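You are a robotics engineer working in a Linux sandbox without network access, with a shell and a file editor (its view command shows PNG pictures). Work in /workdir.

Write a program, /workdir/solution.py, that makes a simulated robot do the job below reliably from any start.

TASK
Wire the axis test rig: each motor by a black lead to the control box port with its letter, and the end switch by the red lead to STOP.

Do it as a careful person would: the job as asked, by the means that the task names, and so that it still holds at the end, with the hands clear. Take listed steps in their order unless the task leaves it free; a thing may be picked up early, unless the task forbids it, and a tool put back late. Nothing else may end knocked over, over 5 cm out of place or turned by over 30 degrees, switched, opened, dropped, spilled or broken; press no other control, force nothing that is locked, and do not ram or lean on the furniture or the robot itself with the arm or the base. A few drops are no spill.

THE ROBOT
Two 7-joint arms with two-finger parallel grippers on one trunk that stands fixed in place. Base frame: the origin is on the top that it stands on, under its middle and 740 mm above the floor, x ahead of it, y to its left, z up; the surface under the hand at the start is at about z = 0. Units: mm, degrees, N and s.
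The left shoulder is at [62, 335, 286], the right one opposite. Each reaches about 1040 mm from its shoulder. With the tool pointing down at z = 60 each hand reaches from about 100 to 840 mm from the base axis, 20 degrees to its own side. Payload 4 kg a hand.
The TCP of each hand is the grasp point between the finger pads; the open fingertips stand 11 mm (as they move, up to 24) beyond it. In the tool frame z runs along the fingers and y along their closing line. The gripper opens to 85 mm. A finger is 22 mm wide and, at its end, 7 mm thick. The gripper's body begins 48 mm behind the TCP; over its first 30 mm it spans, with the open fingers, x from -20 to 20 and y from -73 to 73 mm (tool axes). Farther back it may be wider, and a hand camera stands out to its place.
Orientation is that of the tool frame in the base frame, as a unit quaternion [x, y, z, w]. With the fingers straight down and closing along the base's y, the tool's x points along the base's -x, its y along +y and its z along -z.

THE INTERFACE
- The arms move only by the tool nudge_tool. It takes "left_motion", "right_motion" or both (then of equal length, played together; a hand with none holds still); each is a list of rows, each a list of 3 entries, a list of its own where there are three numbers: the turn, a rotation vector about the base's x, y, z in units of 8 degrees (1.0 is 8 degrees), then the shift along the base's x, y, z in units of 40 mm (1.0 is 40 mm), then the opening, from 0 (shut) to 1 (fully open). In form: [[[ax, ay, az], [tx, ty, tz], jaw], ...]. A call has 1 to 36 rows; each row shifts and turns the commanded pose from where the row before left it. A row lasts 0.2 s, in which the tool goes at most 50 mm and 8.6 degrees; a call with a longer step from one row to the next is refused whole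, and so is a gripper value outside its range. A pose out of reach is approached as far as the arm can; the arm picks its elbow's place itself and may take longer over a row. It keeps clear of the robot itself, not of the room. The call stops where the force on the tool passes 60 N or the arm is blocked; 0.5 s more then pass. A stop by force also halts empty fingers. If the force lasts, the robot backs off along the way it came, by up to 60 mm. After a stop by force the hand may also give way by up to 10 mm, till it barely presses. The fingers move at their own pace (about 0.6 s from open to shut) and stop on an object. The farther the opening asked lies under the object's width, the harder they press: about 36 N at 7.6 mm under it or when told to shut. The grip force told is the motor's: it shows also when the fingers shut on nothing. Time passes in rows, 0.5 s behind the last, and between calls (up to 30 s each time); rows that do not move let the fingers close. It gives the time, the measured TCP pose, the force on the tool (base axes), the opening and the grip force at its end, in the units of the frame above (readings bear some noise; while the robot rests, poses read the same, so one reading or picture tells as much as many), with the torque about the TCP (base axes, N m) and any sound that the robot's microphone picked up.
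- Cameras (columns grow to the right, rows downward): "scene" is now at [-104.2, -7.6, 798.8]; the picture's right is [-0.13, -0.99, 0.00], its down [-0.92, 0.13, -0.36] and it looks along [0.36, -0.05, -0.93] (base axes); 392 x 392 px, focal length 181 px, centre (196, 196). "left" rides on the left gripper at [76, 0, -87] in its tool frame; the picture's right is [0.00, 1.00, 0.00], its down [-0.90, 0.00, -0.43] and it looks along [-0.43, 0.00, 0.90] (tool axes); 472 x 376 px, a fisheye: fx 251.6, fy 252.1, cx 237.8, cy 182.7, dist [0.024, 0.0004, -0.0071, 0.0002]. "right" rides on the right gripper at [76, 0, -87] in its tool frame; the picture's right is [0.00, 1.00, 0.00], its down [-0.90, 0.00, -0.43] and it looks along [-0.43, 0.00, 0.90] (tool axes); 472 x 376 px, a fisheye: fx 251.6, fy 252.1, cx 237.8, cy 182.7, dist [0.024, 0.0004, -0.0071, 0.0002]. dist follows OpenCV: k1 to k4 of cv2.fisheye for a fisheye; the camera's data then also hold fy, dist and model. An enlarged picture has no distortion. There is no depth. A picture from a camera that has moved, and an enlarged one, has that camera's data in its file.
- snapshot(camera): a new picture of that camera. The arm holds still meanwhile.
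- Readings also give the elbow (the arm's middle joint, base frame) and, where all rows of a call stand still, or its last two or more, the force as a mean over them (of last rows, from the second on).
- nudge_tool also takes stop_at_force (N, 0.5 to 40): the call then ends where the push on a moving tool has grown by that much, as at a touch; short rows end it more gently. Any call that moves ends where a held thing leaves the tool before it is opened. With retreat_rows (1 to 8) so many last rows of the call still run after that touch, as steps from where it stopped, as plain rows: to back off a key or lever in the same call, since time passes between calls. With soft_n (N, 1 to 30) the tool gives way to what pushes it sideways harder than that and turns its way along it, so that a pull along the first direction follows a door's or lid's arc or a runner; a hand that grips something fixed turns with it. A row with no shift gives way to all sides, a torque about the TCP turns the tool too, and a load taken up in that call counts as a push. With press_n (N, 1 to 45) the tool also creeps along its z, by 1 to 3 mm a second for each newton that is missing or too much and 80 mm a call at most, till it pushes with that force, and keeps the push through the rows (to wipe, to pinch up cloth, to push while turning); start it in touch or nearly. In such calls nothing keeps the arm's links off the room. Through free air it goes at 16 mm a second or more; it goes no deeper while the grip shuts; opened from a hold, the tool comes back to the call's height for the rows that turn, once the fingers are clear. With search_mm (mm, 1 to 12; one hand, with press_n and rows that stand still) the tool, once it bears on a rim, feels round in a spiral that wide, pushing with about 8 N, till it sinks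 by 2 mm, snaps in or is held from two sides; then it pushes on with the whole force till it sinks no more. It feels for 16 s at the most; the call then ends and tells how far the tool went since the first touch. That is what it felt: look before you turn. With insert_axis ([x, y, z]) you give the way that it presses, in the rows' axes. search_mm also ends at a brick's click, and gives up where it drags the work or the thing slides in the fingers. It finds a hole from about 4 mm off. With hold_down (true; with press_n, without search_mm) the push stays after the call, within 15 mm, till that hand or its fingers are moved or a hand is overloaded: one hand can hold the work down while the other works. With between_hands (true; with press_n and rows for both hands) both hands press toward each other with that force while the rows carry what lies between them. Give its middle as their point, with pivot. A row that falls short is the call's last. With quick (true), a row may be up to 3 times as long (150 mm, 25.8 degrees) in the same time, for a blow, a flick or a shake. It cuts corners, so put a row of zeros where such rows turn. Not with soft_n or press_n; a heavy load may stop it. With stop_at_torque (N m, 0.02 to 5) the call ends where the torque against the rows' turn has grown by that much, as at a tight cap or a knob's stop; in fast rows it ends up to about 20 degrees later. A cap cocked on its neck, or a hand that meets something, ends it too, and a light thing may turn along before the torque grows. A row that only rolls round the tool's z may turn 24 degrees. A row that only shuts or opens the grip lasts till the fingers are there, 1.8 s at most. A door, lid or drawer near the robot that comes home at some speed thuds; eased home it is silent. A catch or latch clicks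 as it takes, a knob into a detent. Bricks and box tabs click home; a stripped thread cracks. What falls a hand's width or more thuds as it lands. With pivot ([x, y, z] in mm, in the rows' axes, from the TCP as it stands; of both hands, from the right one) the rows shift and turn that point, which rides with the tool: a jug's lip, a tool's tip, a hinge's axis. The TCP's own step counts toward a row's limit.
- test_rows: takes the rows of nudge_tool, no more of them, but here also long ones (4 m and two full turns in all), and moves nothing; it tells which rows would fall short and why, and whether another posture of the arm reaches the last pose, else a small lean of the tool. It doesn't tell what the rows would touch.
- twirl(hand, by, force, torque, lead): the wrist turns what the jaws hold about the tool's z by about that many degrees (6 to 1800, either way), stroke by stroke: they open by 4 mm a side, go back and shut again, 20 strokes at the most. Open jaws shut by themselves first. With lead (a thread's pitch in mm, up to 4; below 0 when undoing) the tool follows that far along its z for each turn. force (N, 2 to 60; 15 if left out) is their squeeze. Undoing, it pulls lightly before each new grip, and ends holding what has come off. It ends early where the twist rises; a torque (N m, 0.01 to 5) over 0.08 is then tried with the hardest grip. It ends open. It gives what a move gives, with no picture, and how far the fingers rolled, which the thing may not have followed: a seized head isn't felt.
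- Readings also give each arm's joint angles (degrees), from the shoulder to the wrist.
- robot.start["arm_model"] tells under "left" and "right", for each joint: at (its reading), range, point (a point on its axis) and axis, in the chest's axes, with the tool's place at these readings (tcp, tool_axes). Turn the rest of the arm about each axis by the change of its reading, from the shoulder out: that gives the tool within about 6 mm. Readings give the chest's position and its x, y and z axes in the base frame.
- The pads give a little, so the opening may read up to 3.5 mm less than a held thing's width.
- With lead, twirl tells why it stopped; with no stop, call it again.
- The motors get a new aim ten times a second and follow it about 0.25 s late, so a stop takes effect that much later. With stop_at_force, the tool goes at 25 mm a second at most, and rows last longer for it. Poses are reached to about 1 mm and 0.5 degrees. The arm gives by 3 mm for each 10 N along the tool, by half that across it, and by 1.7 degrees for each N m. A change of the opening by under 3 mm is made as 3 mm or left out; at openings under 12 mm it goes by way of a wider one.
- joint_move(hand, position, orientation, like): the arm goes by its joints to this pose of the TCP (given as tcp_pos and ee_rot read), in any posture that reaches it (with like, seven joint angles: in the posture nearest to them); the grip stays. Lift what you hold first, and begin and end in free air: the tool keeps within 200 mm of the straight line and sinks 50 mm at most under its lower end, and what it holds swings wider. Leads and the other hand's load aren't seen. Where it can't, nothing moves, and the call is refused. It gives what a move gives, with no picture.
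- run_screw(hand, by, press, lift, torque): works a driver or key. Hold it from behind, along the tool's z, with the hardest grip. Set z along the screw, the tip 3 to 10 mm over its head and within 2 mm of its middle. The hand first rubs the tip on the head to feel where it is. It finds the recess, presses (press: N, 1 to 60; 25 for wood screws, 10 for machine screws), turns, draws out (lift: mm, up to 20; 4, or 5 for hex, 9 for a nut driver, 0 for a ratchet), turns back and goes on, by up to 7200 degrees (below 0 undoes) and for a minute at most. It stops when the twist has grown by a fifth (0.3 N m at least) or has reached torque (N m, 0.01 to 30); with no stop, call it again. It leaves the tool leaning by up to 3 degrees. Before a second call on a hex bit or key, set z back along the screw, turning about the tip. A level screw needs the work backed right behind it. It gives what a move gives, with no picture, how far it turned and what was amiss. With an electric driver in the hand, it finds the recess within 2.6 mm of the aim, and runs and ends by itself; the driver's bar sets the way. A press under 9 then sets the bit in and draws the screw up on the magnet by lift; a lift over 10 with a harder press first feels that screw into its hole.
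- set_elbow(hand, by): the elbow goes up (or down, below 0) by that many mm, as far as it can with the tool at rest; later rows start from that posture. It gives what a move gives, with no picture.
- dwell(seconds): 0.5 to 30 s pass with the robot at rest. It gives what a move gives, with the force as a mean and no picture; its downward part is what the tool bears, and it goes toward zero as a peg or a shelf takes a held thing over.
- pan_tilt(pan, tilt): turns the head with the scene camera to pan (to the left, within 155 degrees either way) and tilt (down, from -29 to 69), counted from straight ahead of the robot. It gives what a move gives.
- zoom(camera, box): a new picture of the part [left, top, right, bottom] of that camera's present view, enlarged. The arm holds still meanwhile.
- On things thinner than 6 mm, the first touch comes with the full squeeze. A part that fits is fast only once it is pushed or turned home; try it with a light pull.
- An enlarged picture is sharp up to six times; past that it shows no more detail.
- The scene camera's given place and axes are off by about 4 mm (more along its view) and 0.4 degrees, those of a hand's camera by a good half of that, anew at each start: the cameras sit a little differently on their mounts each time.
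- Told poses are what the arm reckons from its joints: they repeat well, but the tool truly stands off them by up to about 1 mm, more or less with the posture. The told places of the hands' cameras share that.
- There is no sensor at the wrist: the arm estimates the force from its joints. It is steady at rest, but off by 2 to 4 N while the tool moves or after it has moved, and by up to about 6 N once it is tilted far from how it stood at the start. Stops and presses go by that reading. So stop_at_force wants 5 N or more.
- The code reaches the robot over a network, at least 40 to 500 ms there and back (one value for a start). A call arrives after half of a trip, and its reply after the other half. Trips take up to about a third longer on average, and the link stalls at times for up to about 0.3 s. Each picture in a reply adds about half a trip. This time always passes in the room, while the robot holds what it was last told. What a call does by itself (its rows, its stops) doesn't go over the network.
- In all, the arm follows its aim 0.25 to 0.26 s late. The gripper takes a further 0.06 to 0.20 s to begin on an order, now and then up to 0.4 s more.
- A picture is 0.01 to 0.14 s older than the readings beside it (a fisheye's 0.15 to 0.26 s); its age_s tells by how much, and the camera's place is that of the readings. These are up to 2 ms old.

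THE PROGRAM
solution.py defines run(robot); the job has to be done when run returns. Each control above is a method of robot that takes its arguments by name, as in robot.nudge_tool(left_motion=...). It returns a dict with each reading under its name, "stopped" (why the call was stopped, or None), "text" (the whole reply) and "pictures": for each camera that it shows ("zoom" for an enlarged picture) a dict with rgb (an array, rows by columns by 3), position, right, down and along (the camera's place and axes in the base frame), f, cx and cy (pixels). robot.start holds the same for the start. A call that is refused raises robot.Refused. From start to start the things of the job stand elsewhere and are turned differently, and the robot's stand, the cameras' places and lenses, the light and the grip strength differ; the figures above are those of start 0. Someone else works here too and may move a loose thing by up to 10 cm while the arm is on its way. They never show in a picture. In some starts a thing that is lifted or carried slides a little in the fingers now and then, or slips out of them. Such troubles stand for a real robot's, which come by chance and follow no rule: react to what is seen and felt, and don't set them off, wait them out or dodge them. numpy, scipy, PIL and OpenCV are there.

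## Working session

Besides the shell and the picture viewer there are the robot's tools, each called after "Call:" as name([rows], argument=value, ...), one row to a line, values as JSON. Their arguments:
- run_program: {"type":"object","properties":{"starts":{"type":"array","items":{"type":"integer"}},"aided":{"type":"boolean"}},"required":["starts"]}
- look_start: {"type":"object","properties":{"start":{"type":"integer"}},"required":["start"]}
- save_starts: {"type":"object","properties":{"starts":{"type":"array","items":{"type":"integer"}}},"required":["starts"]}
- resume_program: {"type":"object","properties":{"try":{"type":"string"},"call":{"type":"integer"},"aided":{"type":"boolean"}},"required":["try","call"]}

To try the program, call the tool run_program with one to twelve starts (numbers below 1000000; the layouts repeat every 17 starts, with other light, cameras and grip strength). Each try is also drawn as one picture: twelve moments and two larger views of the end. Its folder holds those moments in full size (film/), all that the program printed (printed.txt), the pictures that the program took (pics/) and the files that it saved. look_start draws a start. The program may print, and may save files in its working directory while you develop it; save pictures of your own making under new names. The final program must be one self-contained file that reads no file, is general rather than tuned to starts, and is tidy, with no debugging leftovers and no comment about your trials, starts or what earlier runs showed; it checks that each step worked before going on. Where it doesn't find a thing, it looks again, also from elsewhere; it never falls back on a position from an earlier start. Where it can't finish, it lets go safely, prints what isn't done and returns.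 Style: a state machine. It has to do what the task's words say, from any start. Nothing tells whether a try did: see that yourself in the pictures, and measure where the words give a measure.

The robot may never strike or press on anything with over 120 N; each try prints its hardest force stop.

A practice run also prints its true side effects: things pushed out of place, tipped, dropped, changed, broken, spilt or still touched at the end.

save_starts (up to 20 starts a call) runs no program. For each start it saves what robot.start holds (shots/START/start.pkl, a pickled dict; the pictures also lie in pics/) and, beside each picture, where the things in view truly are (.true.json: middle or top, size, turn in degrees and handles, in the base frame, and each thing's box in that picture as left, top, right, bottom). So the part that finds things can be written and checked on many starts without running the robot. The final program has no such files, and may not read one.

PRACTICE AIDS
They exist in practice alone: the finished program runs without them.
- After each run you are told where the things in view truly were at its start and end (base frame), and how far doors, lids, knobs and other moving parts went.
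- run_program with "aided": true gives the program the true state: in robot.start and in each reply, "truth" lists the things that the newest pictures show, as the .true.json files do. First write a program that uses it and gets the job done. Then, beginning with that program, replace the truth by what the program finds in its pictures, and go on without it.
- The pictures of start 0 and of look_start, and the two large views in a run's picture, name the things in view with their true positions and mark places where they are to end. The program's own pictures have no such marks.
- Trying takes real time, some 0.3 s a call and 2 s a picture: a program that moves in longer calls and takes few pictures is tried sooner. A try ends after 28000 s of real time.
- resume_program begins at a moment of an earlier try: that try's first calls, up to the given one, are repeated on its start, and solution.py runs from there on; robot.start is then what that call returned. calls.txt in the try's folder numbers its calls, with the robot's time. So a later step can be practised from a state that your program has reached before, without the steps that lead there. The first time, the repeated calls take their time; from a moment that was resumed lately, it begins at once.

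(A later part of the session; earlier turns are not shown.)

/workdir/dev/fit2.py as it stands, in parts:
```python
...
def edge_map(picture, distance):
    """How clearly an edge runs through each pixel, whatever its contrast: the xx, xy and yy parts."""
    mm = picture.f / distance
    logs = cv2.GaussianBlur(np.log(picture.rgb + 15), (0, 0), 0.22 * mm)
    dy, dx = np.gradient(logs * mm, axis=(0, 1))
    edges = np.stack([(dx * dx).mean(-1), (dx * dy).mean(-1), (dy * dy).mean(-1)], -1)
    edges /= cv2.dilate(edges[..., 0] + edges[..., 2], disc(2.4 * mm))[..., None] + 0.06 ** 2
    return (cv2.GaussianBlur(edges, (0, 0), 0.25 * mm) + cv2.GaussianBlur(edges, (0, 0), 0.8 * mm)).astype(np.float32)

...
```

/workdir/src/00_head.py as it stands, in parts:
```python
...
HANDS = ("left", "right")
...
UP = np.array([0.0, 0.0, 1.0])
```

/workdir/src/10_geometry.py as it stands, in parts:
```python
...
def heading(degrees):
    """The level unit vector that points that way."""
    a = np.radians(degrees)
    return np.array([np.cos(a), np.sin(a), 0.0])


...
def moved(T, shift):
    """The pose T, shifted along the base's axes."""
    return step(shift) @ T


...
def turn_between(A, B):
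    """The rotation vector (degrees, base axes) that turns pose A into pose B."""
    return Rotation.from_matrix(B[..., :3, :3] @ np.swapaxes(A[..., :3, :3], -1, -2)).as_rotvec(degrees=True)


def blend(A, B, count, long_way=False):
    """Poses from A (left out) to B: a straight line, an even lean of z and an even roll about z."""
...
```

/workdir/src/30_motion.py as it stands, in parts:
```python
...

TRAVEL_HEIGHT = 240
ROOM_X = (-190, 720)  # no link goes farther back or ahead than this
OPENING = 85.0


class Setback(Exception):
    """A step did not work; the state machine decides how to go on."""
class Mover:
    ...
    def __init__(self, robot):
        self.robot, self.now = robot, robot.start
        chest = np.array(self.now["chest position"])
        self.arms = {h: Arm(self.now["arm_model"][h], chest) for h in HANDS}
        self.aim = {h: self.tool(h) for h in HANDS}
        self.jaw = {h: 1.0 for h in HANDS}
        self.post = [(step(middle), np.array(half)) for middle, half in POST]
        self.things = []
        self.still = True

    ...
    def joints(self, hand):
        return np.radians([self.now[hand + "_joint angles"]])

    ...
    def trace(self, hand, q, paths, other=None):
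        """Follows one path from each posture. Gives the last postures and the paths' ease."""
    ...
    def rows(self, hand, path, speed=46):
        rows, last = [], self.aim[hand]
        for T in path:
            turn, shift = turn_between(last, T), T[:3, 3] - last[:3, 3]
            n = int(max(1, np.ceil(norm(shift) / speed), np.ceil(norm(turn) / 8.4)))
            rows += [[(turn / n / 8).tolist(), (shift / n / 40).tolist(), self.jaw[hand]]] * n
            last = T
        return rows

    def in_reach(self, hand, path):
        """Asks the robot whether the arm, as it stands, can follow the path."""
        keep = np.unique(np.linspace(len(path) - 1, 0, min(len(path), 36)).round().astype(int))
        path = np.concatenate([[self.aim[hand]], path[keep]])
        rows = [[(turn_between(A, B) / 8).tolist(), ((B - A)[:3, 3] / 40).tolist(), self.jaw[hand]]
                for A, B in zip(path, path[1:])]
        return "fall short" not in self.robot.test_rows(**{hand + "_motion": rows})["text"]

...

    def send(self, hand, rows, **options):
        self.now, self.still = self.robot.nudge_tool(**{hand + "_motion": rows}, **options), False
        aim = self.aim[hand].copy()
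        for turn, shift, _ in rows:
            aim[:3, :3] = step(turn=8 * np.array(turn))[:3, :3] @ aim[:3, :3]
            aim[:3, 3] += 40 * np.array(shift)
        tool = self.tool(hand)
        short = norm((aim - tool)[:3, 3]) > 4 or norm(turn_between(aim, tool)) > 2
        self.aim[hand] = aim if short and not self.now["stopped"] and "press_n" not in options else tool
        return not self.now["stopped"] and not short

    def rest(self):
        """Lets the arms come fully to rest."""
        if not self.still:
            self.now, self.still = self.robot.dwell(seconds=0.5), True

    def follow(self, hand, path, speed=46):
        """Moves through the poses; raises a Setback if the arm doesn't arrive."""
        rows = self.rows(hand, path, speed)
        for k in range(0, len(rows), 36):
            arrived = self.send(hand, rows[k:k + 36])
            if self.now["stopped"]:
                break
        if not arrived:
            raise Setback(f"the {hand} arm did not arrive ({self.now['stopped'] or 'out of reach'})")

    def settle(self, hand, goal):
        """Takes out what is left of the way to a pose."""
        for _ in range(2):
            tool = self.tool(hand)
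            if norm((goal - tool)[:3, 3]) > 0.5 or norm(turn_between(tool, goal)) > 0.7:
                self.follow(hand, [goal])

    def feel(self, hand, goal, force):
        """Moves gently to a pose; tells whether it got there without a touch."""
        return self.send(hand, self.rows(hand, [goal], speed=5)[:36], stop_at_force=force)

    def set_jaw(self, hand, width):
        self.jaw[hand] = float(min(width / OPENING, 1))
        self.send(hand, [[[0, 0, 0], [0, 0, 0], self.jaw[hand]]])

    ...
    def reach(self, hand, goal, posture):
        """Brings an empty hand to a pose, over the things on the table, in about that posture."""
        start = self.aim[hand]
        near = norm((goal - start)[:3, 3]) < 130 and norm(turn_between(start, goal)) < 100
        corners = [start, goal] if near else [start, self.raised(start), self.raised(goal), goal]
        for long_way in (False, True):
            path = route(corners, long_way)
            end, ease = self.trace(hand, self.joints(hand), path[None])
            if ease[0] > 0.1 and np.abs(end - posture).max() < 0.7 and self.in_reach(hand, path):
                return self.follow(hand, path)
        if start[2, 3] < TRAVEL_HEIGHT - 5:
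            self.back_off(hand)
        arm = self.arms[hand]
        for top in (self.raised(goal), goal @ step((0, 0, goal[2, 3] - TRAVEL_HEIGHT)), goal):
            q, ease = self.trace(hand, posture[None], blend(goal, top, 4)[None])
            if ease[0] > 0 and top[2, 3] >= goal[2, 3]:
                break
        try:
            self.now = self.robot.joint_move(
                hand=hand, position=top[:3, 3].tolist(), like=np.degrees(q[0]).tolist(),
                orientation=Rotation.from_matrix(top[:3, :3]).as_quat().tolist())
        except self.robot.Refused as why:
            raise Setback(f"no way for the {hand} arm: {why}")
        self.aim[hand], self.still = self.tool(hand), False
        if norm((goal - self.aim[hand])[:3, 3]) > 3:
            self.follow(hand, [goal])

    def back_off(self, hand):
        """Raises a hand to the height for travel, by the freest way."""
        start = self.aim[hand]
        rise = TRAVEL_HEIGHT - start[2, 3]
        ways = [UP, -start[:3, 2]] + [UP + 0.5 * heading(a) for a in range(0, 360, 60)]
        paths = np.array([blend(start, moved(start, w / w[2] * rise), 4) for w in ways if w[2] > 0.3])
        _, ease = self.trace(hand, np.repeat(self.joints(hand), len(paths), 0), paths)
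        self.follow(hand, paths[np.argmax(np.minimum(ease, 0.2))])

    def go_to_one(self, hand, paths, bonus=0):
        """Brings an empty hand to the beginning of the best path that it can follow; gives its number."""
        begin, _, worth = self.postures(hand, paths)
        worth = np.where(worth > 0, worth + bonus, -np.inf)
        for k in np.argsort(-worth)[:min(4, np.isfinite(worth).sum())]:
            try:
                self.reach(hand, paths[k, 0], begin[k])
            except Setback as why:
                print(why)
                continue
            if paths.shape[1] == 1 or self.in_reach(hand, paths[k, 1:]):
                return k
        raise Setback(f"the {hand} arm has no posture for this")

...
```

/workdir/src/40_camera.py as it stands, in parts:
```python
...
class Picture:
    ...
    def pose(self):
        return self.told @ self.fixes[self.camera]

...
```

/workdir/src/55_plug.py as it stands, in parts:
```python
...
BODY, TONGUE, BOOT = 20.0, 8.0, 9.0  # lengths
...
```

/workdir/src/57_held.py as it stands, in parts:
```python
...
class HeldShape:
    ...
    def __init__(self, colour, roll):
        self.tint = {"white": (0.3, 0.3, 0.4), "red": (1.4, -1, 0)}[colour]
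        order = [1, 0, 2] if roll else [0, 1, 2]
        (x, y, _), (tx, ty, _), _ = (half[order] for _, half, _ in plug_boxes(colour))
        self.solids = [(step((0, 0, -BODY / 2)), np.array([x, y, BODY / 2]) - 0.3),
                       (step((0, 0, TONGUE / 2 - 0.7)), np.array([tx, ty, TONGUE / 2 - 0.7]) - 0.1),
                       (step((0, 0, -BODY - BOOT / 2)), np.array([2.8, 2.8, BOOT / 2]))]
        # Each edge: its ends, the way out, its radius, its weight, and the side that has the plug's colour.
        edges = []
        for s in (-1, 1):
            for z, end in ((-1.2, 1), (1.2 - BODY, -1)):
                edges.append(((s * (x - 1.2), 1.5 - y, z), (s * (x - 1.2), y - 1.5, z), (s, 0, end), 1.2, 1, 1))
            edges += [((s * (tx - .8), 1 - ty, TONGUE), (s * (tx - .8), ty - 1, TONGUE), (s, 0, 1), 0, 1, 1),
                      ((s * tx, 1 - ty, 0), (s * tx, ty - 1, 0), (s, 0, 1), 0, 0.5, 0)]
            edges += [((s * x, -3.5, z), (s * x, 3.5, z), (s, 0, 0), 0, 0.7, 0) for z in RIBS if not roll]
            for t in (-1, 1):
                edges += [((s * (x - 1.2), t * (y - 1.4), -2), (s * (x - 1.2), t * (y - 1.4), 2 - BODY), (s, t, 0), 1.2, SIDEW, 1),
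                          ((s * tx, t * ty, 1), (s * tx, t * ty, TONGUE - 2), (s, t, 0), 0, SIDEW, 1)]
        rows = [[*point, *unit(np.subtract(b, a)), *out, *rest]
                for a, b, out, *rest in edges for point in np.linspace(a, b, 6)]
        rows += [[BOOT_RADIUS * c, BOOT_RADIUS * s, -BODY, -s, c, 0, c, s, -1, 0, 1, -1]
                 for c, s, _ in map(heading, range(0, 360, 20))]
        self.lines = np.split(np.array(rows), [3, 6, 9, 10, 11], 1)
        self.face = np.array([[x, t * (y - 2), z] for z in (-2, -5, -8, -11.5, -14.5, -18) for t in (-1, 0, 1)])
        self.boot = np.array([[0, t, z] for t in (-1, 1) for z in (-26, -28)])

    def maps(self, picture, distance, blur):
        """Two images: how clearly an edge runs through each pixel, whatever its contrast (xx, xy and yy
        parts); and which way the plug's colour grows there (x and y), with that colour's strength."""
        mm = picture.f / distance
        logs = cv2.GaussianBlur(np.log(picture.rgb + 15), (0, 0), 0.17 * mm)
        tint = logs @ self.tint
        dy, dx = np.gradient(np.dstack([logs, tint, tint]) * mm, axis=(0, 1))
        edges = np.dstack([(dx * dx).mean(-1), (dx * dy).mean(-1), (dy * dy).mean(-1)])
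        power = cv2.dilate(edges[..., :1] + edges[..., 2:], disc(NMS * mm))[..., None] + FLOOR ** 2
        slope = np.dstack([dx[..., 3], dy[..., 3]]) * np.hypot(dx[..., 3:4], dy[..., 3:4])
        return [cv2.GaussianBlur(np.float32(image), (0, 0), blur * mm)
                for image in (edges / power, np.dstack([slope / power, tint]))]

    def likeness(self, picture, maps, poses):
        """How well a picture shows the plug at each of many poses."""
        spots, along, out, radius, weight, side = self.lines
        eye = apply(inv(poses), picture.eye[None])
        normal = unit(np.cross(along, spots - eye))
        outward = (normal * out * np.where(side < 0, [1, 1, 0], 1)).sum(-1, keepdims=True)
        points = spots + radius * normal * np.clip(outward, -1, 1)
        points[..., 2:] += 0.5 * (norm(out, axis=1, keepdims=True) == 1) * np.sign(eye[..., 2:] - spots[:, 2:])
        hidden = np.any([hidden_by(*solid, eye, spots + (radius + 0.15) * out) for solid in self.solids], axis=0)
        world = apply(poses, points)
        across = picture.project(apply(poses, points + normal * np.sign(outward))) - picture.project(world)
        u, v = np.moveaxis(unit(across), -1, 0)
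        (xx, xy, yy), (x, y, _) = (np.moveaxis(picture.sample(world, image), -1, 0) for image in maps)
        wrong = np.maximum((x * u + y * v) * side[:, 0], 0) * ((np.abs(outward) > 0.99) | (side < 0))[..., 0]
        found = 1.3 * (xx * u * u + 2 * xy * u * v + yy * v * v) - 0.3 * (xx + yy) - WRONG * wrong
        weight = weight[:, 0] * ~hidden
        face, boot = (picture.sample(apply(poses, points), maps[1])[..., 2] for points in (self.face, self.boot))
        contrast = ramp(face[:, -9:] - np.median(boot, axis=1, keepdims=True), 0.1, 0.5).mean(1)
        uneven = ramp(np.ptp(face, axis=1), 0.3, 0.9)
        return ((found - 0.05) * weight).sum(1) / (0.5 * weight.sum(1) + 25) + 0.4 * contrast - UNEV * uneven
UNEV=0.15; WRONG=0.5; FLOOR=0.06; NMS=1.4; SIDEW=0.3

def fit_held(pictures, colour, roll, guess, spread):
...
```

View /workdir/dev/a.png

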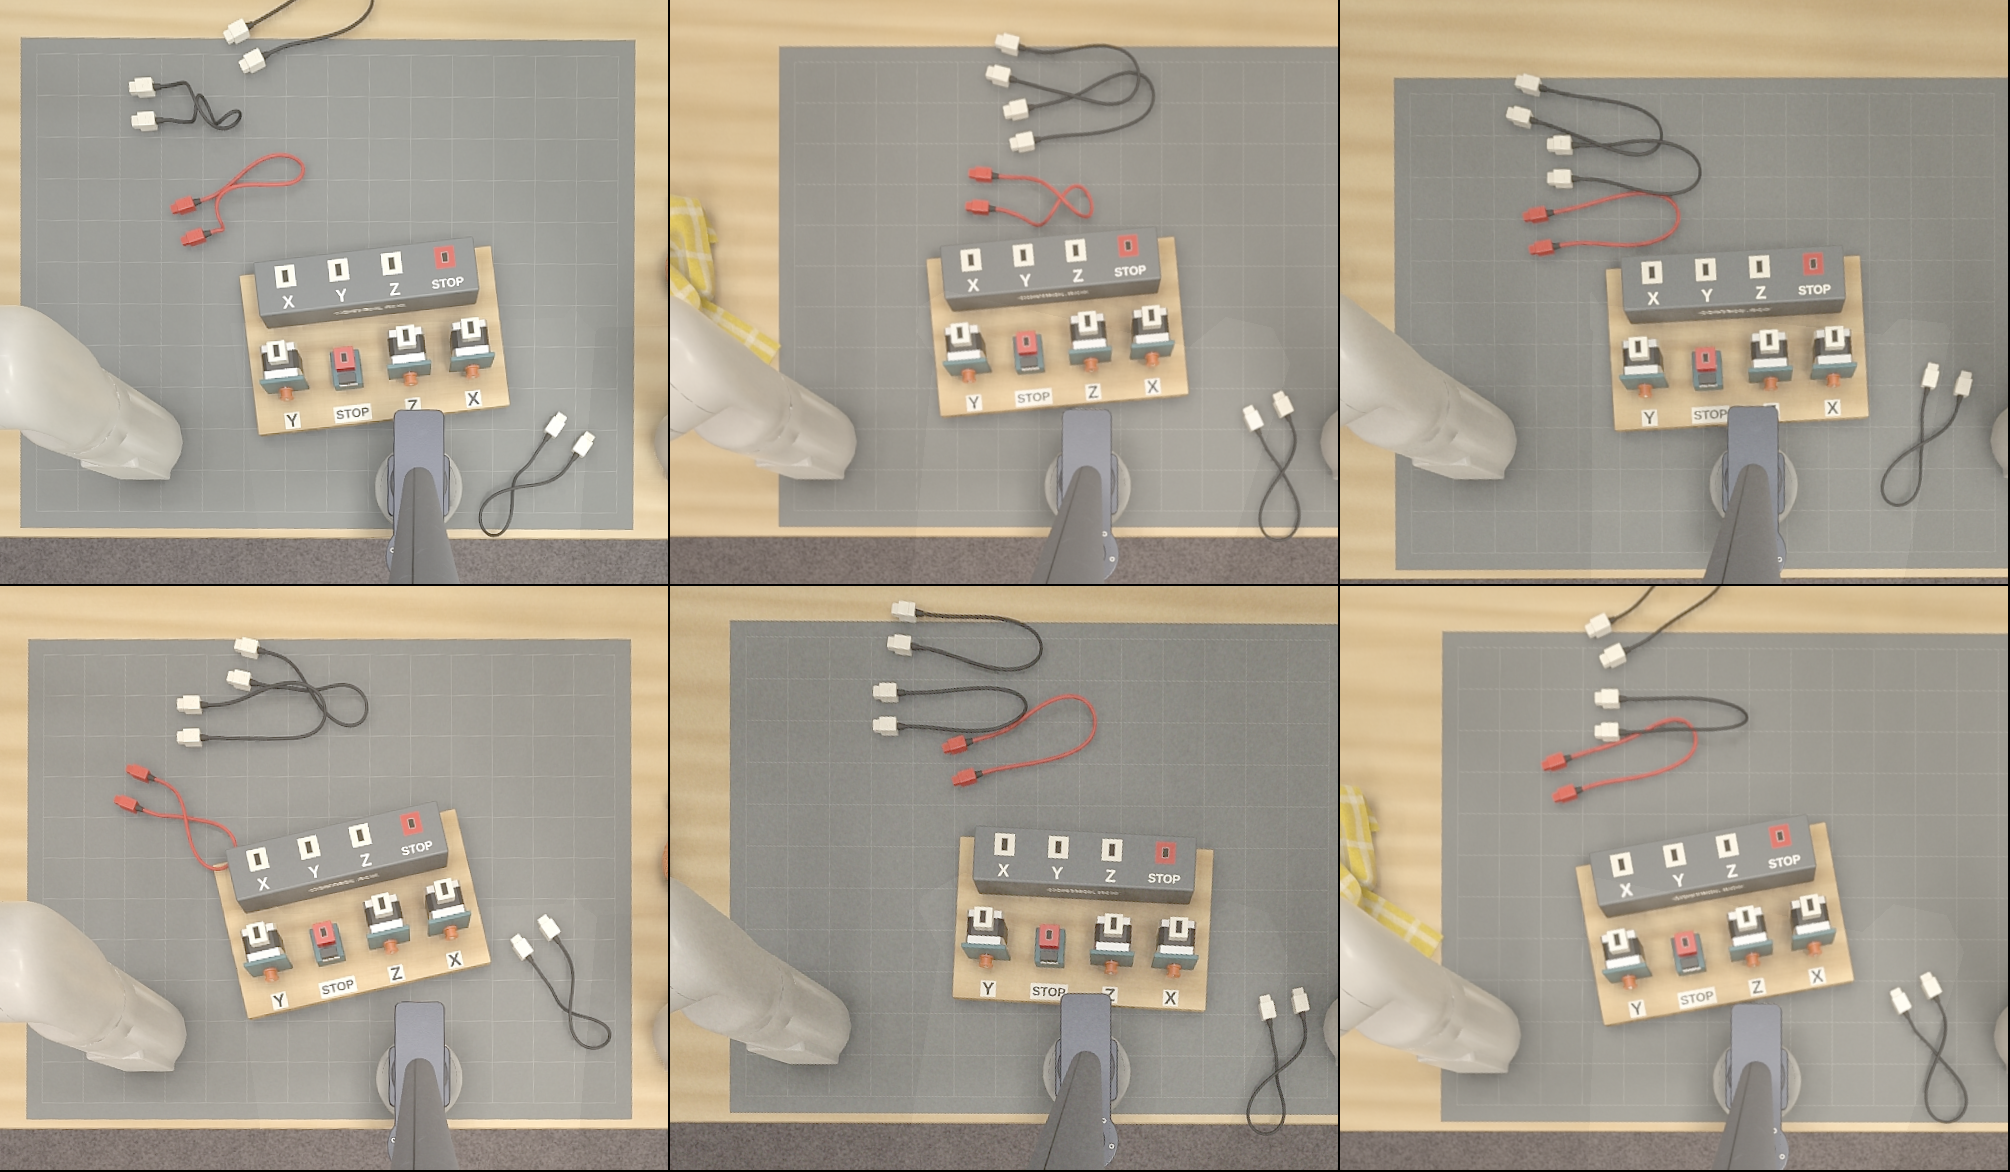

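```bash
cd /workdir; cp -r src dev/src_015; python - <<'P'
import re
def sub(path, old, new, count=1):
    s=open(path).read()
    assert old in s, (path, old)
    open(path,'w').write(s.replace(old,new) if count==0 else s.replace(old,new,count))
M='src/30_motion.py'
sub(M,'TRAVEL_HEIGHT = 240\n','TRAVEL_HEIGHT = 280  # over the arches of plugged leads\n')
sub(M,'OPENING = 85.0\n','OPENING = 85.0\nGUARD = 9  # N: more than this on a moving hand means that it has met or caught something\n')
sub(M,'        self.aim = {h: self.tool(h) for h in HANDS}\n','')
s=open(M).read()
a=s.index('    def send(self'); b=s.index('    def set_jaw')
s=s[:a]+'''    def send(self, hand, rows, **options):
        self.now, self.still = self.robot.nudge_tool(**{hand + "_motion": rows}, **options), False

    def rest(self):
        """Lets the arms come fully to rest."""
        if not self.still:
            self.now, self.still = self.robot.dwell(seconds=0.5), True

    def attempt(self, hand, path, speed=46, guard=None):
        """Moves through the poses, stopping at a touch of the guard's force; tells whether it arrived."""
        rows = self.rows(hand, path, speed)
        for k in range(0, len(rows), 36):
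            self.send(hand, rows[k:k + 36], **({"stop_at_force": guard} if guard else {}))
            if self.now["stopped"]:
                return False
        tool = self.tool(hand)
        return norm((path[-1] - tool)[:3, 3]) < 5 and norm(turn_between(path[-1], tool)) < 3

    def follow(self, hand, path, speed=46, guard=None):
        if not self.attempt(hand, path, speed, guard):
            raise Setback(f"the {hand} arm did not arrive ({self.now['stopped'] or 'out of reach'})")

    def settle(self, hand, goal):
        """Takes out what is left of the way to a pose."""
        tool = self.tool(hand)
        if norm((goal - tool)[:3, 3]) > 0.6 or norm(turn_between(tool, goal)) > 0.7:
            self.follow(hand, [goal])

    def freest(self, hand, goals):
        """The first of these poses that the arm can go straight to, or else the freest."""
        paths = np.array([blend(self.tool(hand), goal, 4) for goal in goals])
        _, ease = self.trace(hand, np.repeat(self.joints(hand), len(paths), 0), paths)
        order = np.argsort(-np.minimum(ease, 0.1), kind="stable")
        return goals[next((k for k in order[:4] if self.in_reach(hand, paths[k])), order[0])]

'''+s[b:]
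a=s.index('    def back_off'); b=s.index('    def go_to_one')
s=s[:a]+'''    def back_off(self, hand, guard=GUARD):
        """Raises a hand to the height for travel; tells whether it got there without catching on anything."""
        start = self.tool(hand)
        rise = TRAVEL_HEIGHT - start[2, 3]
        if rise < 5:
            return True
        ways = [UP, -start[:3, 2]] + [UP + 0.5 * heading(a) for a in range(0, 360, 60)]
        goal = self.freest(hand, [moved(start, way / way[2] * rise) for way in ways if way[2] > 0.3])
        return self.attempt(hand, [goal], 5, guard) or not self.now["stopped"]

'''+s[b:]
s=s.replace('''        if start[2, 3] < TRAVEL_HEIGHT - 5:
            self.back_off(hand)
''','''        if not self.back_off(hand):
            raise Setback(f"the {hand} hand has caught on something")
''')
s=s.replace('self.aim[hand], self.still = self.tool(hand), False','self.still = False')
s=s.replace('self.aim[hand]','self.tool(hand)')
open(M,'w').write(s)

H='src/57_held.py'
s=open(H).read()
s=s.replace('UNEV=0.15; WRONG=0.5; FLOOR=0.06; NMS=1.4; SIDEW=0.3\n','\n')
s=s.replace('''                edges += [((s * (x - 1.2), t * (y - 1.4), -2), (s * (x - 1.2), t * (y - 1.4), 2 - BODY), (s, t, 0), 1.2, SIDEW, 1),
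                          ((s * tx, t * ty, 1), (s * tx, t * ty, TONGUE - 2), (s, t, 0), 0, SIDEW, 1)]''',
'''                corner = s * (x - 1.2), t * (y - 1.4)
                edges += [((*corner, -2), (*corner, 2 - BODY), (s, t, 0), 1.2, 0.3, 1),
                          ((s * tx, t * ty, 1), (s * tx, t * ty, TONGUE - 2), (s, t, 0), 0, 0.3, 1)]''')
s=s.replace('NMS * mm','1.4 * mm').replace('FLOOR ** 2','0.06 ** 2').replace('WRONG * wrong','0.5 * wrong').replace('UNEV * uneven','0.15 * uneven')
open(H,'w').write(s)
P
grep -n "aim\b" src/30_motion.py src/6*.py; sed -n 150,226p src/30_motion.py
```

```text
    def raised(self, T):
        return moved(T, UP * max(0, TRAVEL_HEIGHT - T[2, 3]))

    def reach(self, hand, goal, posture):
        """Brings an empty hand to a pose, over the things on the table, in about that posture."""
        start = self.tool(hand)
        near = norm((goal - start)[:3, 3]) < 130 and norm(turn_between(start, goal)) < 100
        corners = [start, goal] if near else [start, self.raised(start), self.raised(goal), goal]
        for long_way in (False, True):
            path = route(corners, long_way)
            end, ease = self.trace(hand, self.joints(hand), path[None])
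            if ease[0] > 0.1 and np.abs(end - posture).max() < 0.7 and self.in_reach(hand, path):
                return self.follow(hand, path)
        if not self.back_off(hand):
            raise Setback(f"the {hand} hand has caught on something")
        arm = self.arms[hand]
        for top in (self.raised(goal), goal @ step((0, 0, goal[2, 3] - TRAVEL_HEIGHT)), goal):
            q, ease = self.trace(hand, posture[None], blend(goal, top, 4)[None])
            if ease[0] > 0 and top[2, 3] >= goal[2, 3]:
                break
        try:
            self.now = self.robot.joint_move(
                hand=hand, position=top[:3, 3].tolist(), like=np.degrees(q[0]).tolist(),
                orientation=Rotation.from_matrix(top[:3, :3]).as_quat().tolist())
        except self.robot.Refused as why:
            raise Setback(f"no way for the {hand} arm: {why}")
        self.still = False
        if norm((goal - self.tool(hand))[:3, 3]) > 3:
            self.follow(hand, [goal])

    def back_off(self, hand, guard=GUARD):
        """Raises a hand to the height for travel; tells whether it got there without catching on anything."""
        start = self.tool(hand)
        rise = TRAVEL_HEIGHT - start[2, 3]
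        if rise < 5:
            return True
        ways = [UP, -start[:3, 2]] + [UP + 0.5 * heading(a) for a in range(0, 360, 60)]
        goal = self.freest(hand, [moved(start, way / way[2] * rise) for way in ways if way[2] > 0.3])
        return self.attempt(hand, [goal], 5, guard) or not self.now["stopped"]

    def go_to_one(self, hand, paths, bonus=0):
        """Brings an empty hand to the beginning of the best path that it can follow; gives its number."""
        begin, _, worth = self.postures(hand, paths)
        worth = np.where(worth > 0, worth + bonus, -np.inf)
        for k in np.argsort(-worth)[:min(4, np.isfinite(worth).sum())]:
            try:
                self.reach(hand, paths[k, 0], begin[k])
            except Setback as why:
                print(why)
                continue
            if paths.shape[1] == 1 or self.in_reach(hand, paths[k, 1:]):
                return k
        raise Setback(f"the {hand} arm has no posture for this")

    def park(self, hand):
        """Takes a hand aside, out of the other's way and out of the head's view."""
        side = SIDE[hand]
        tool = self.tool(hand)
        if side * tool[1, 3] < 470 or tool[2, 3] < 300:
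            spots = [pose((380, side * 500, 340), -UP, heading(a)) for a in range(0, 360, 45)]
            self.go_to_one(hand, np.array(spots)[:, None])
        if self.jaw[hand] < 1:
            self.set_jaw(hand, OPENING)


def route(corners, long_way=False):
    """A path through poses, in steps that the arm takes in one row each; turns may go the long way."""
    parts = []
    for A, B in zip(corners, corners[1:]):
        turn = norm(turn_between(A, B))
        around = long_way and turn > 60
        count = max(norm((B - A)[:3, 3]) / 45, (380 - turn if around else turn) / 8)
        if count > 0.02:
            parts.append(blend(A, B, int(np.ceil(count)), around))
    return np.concatenate(parts) if parts else corners[-1][None]
```

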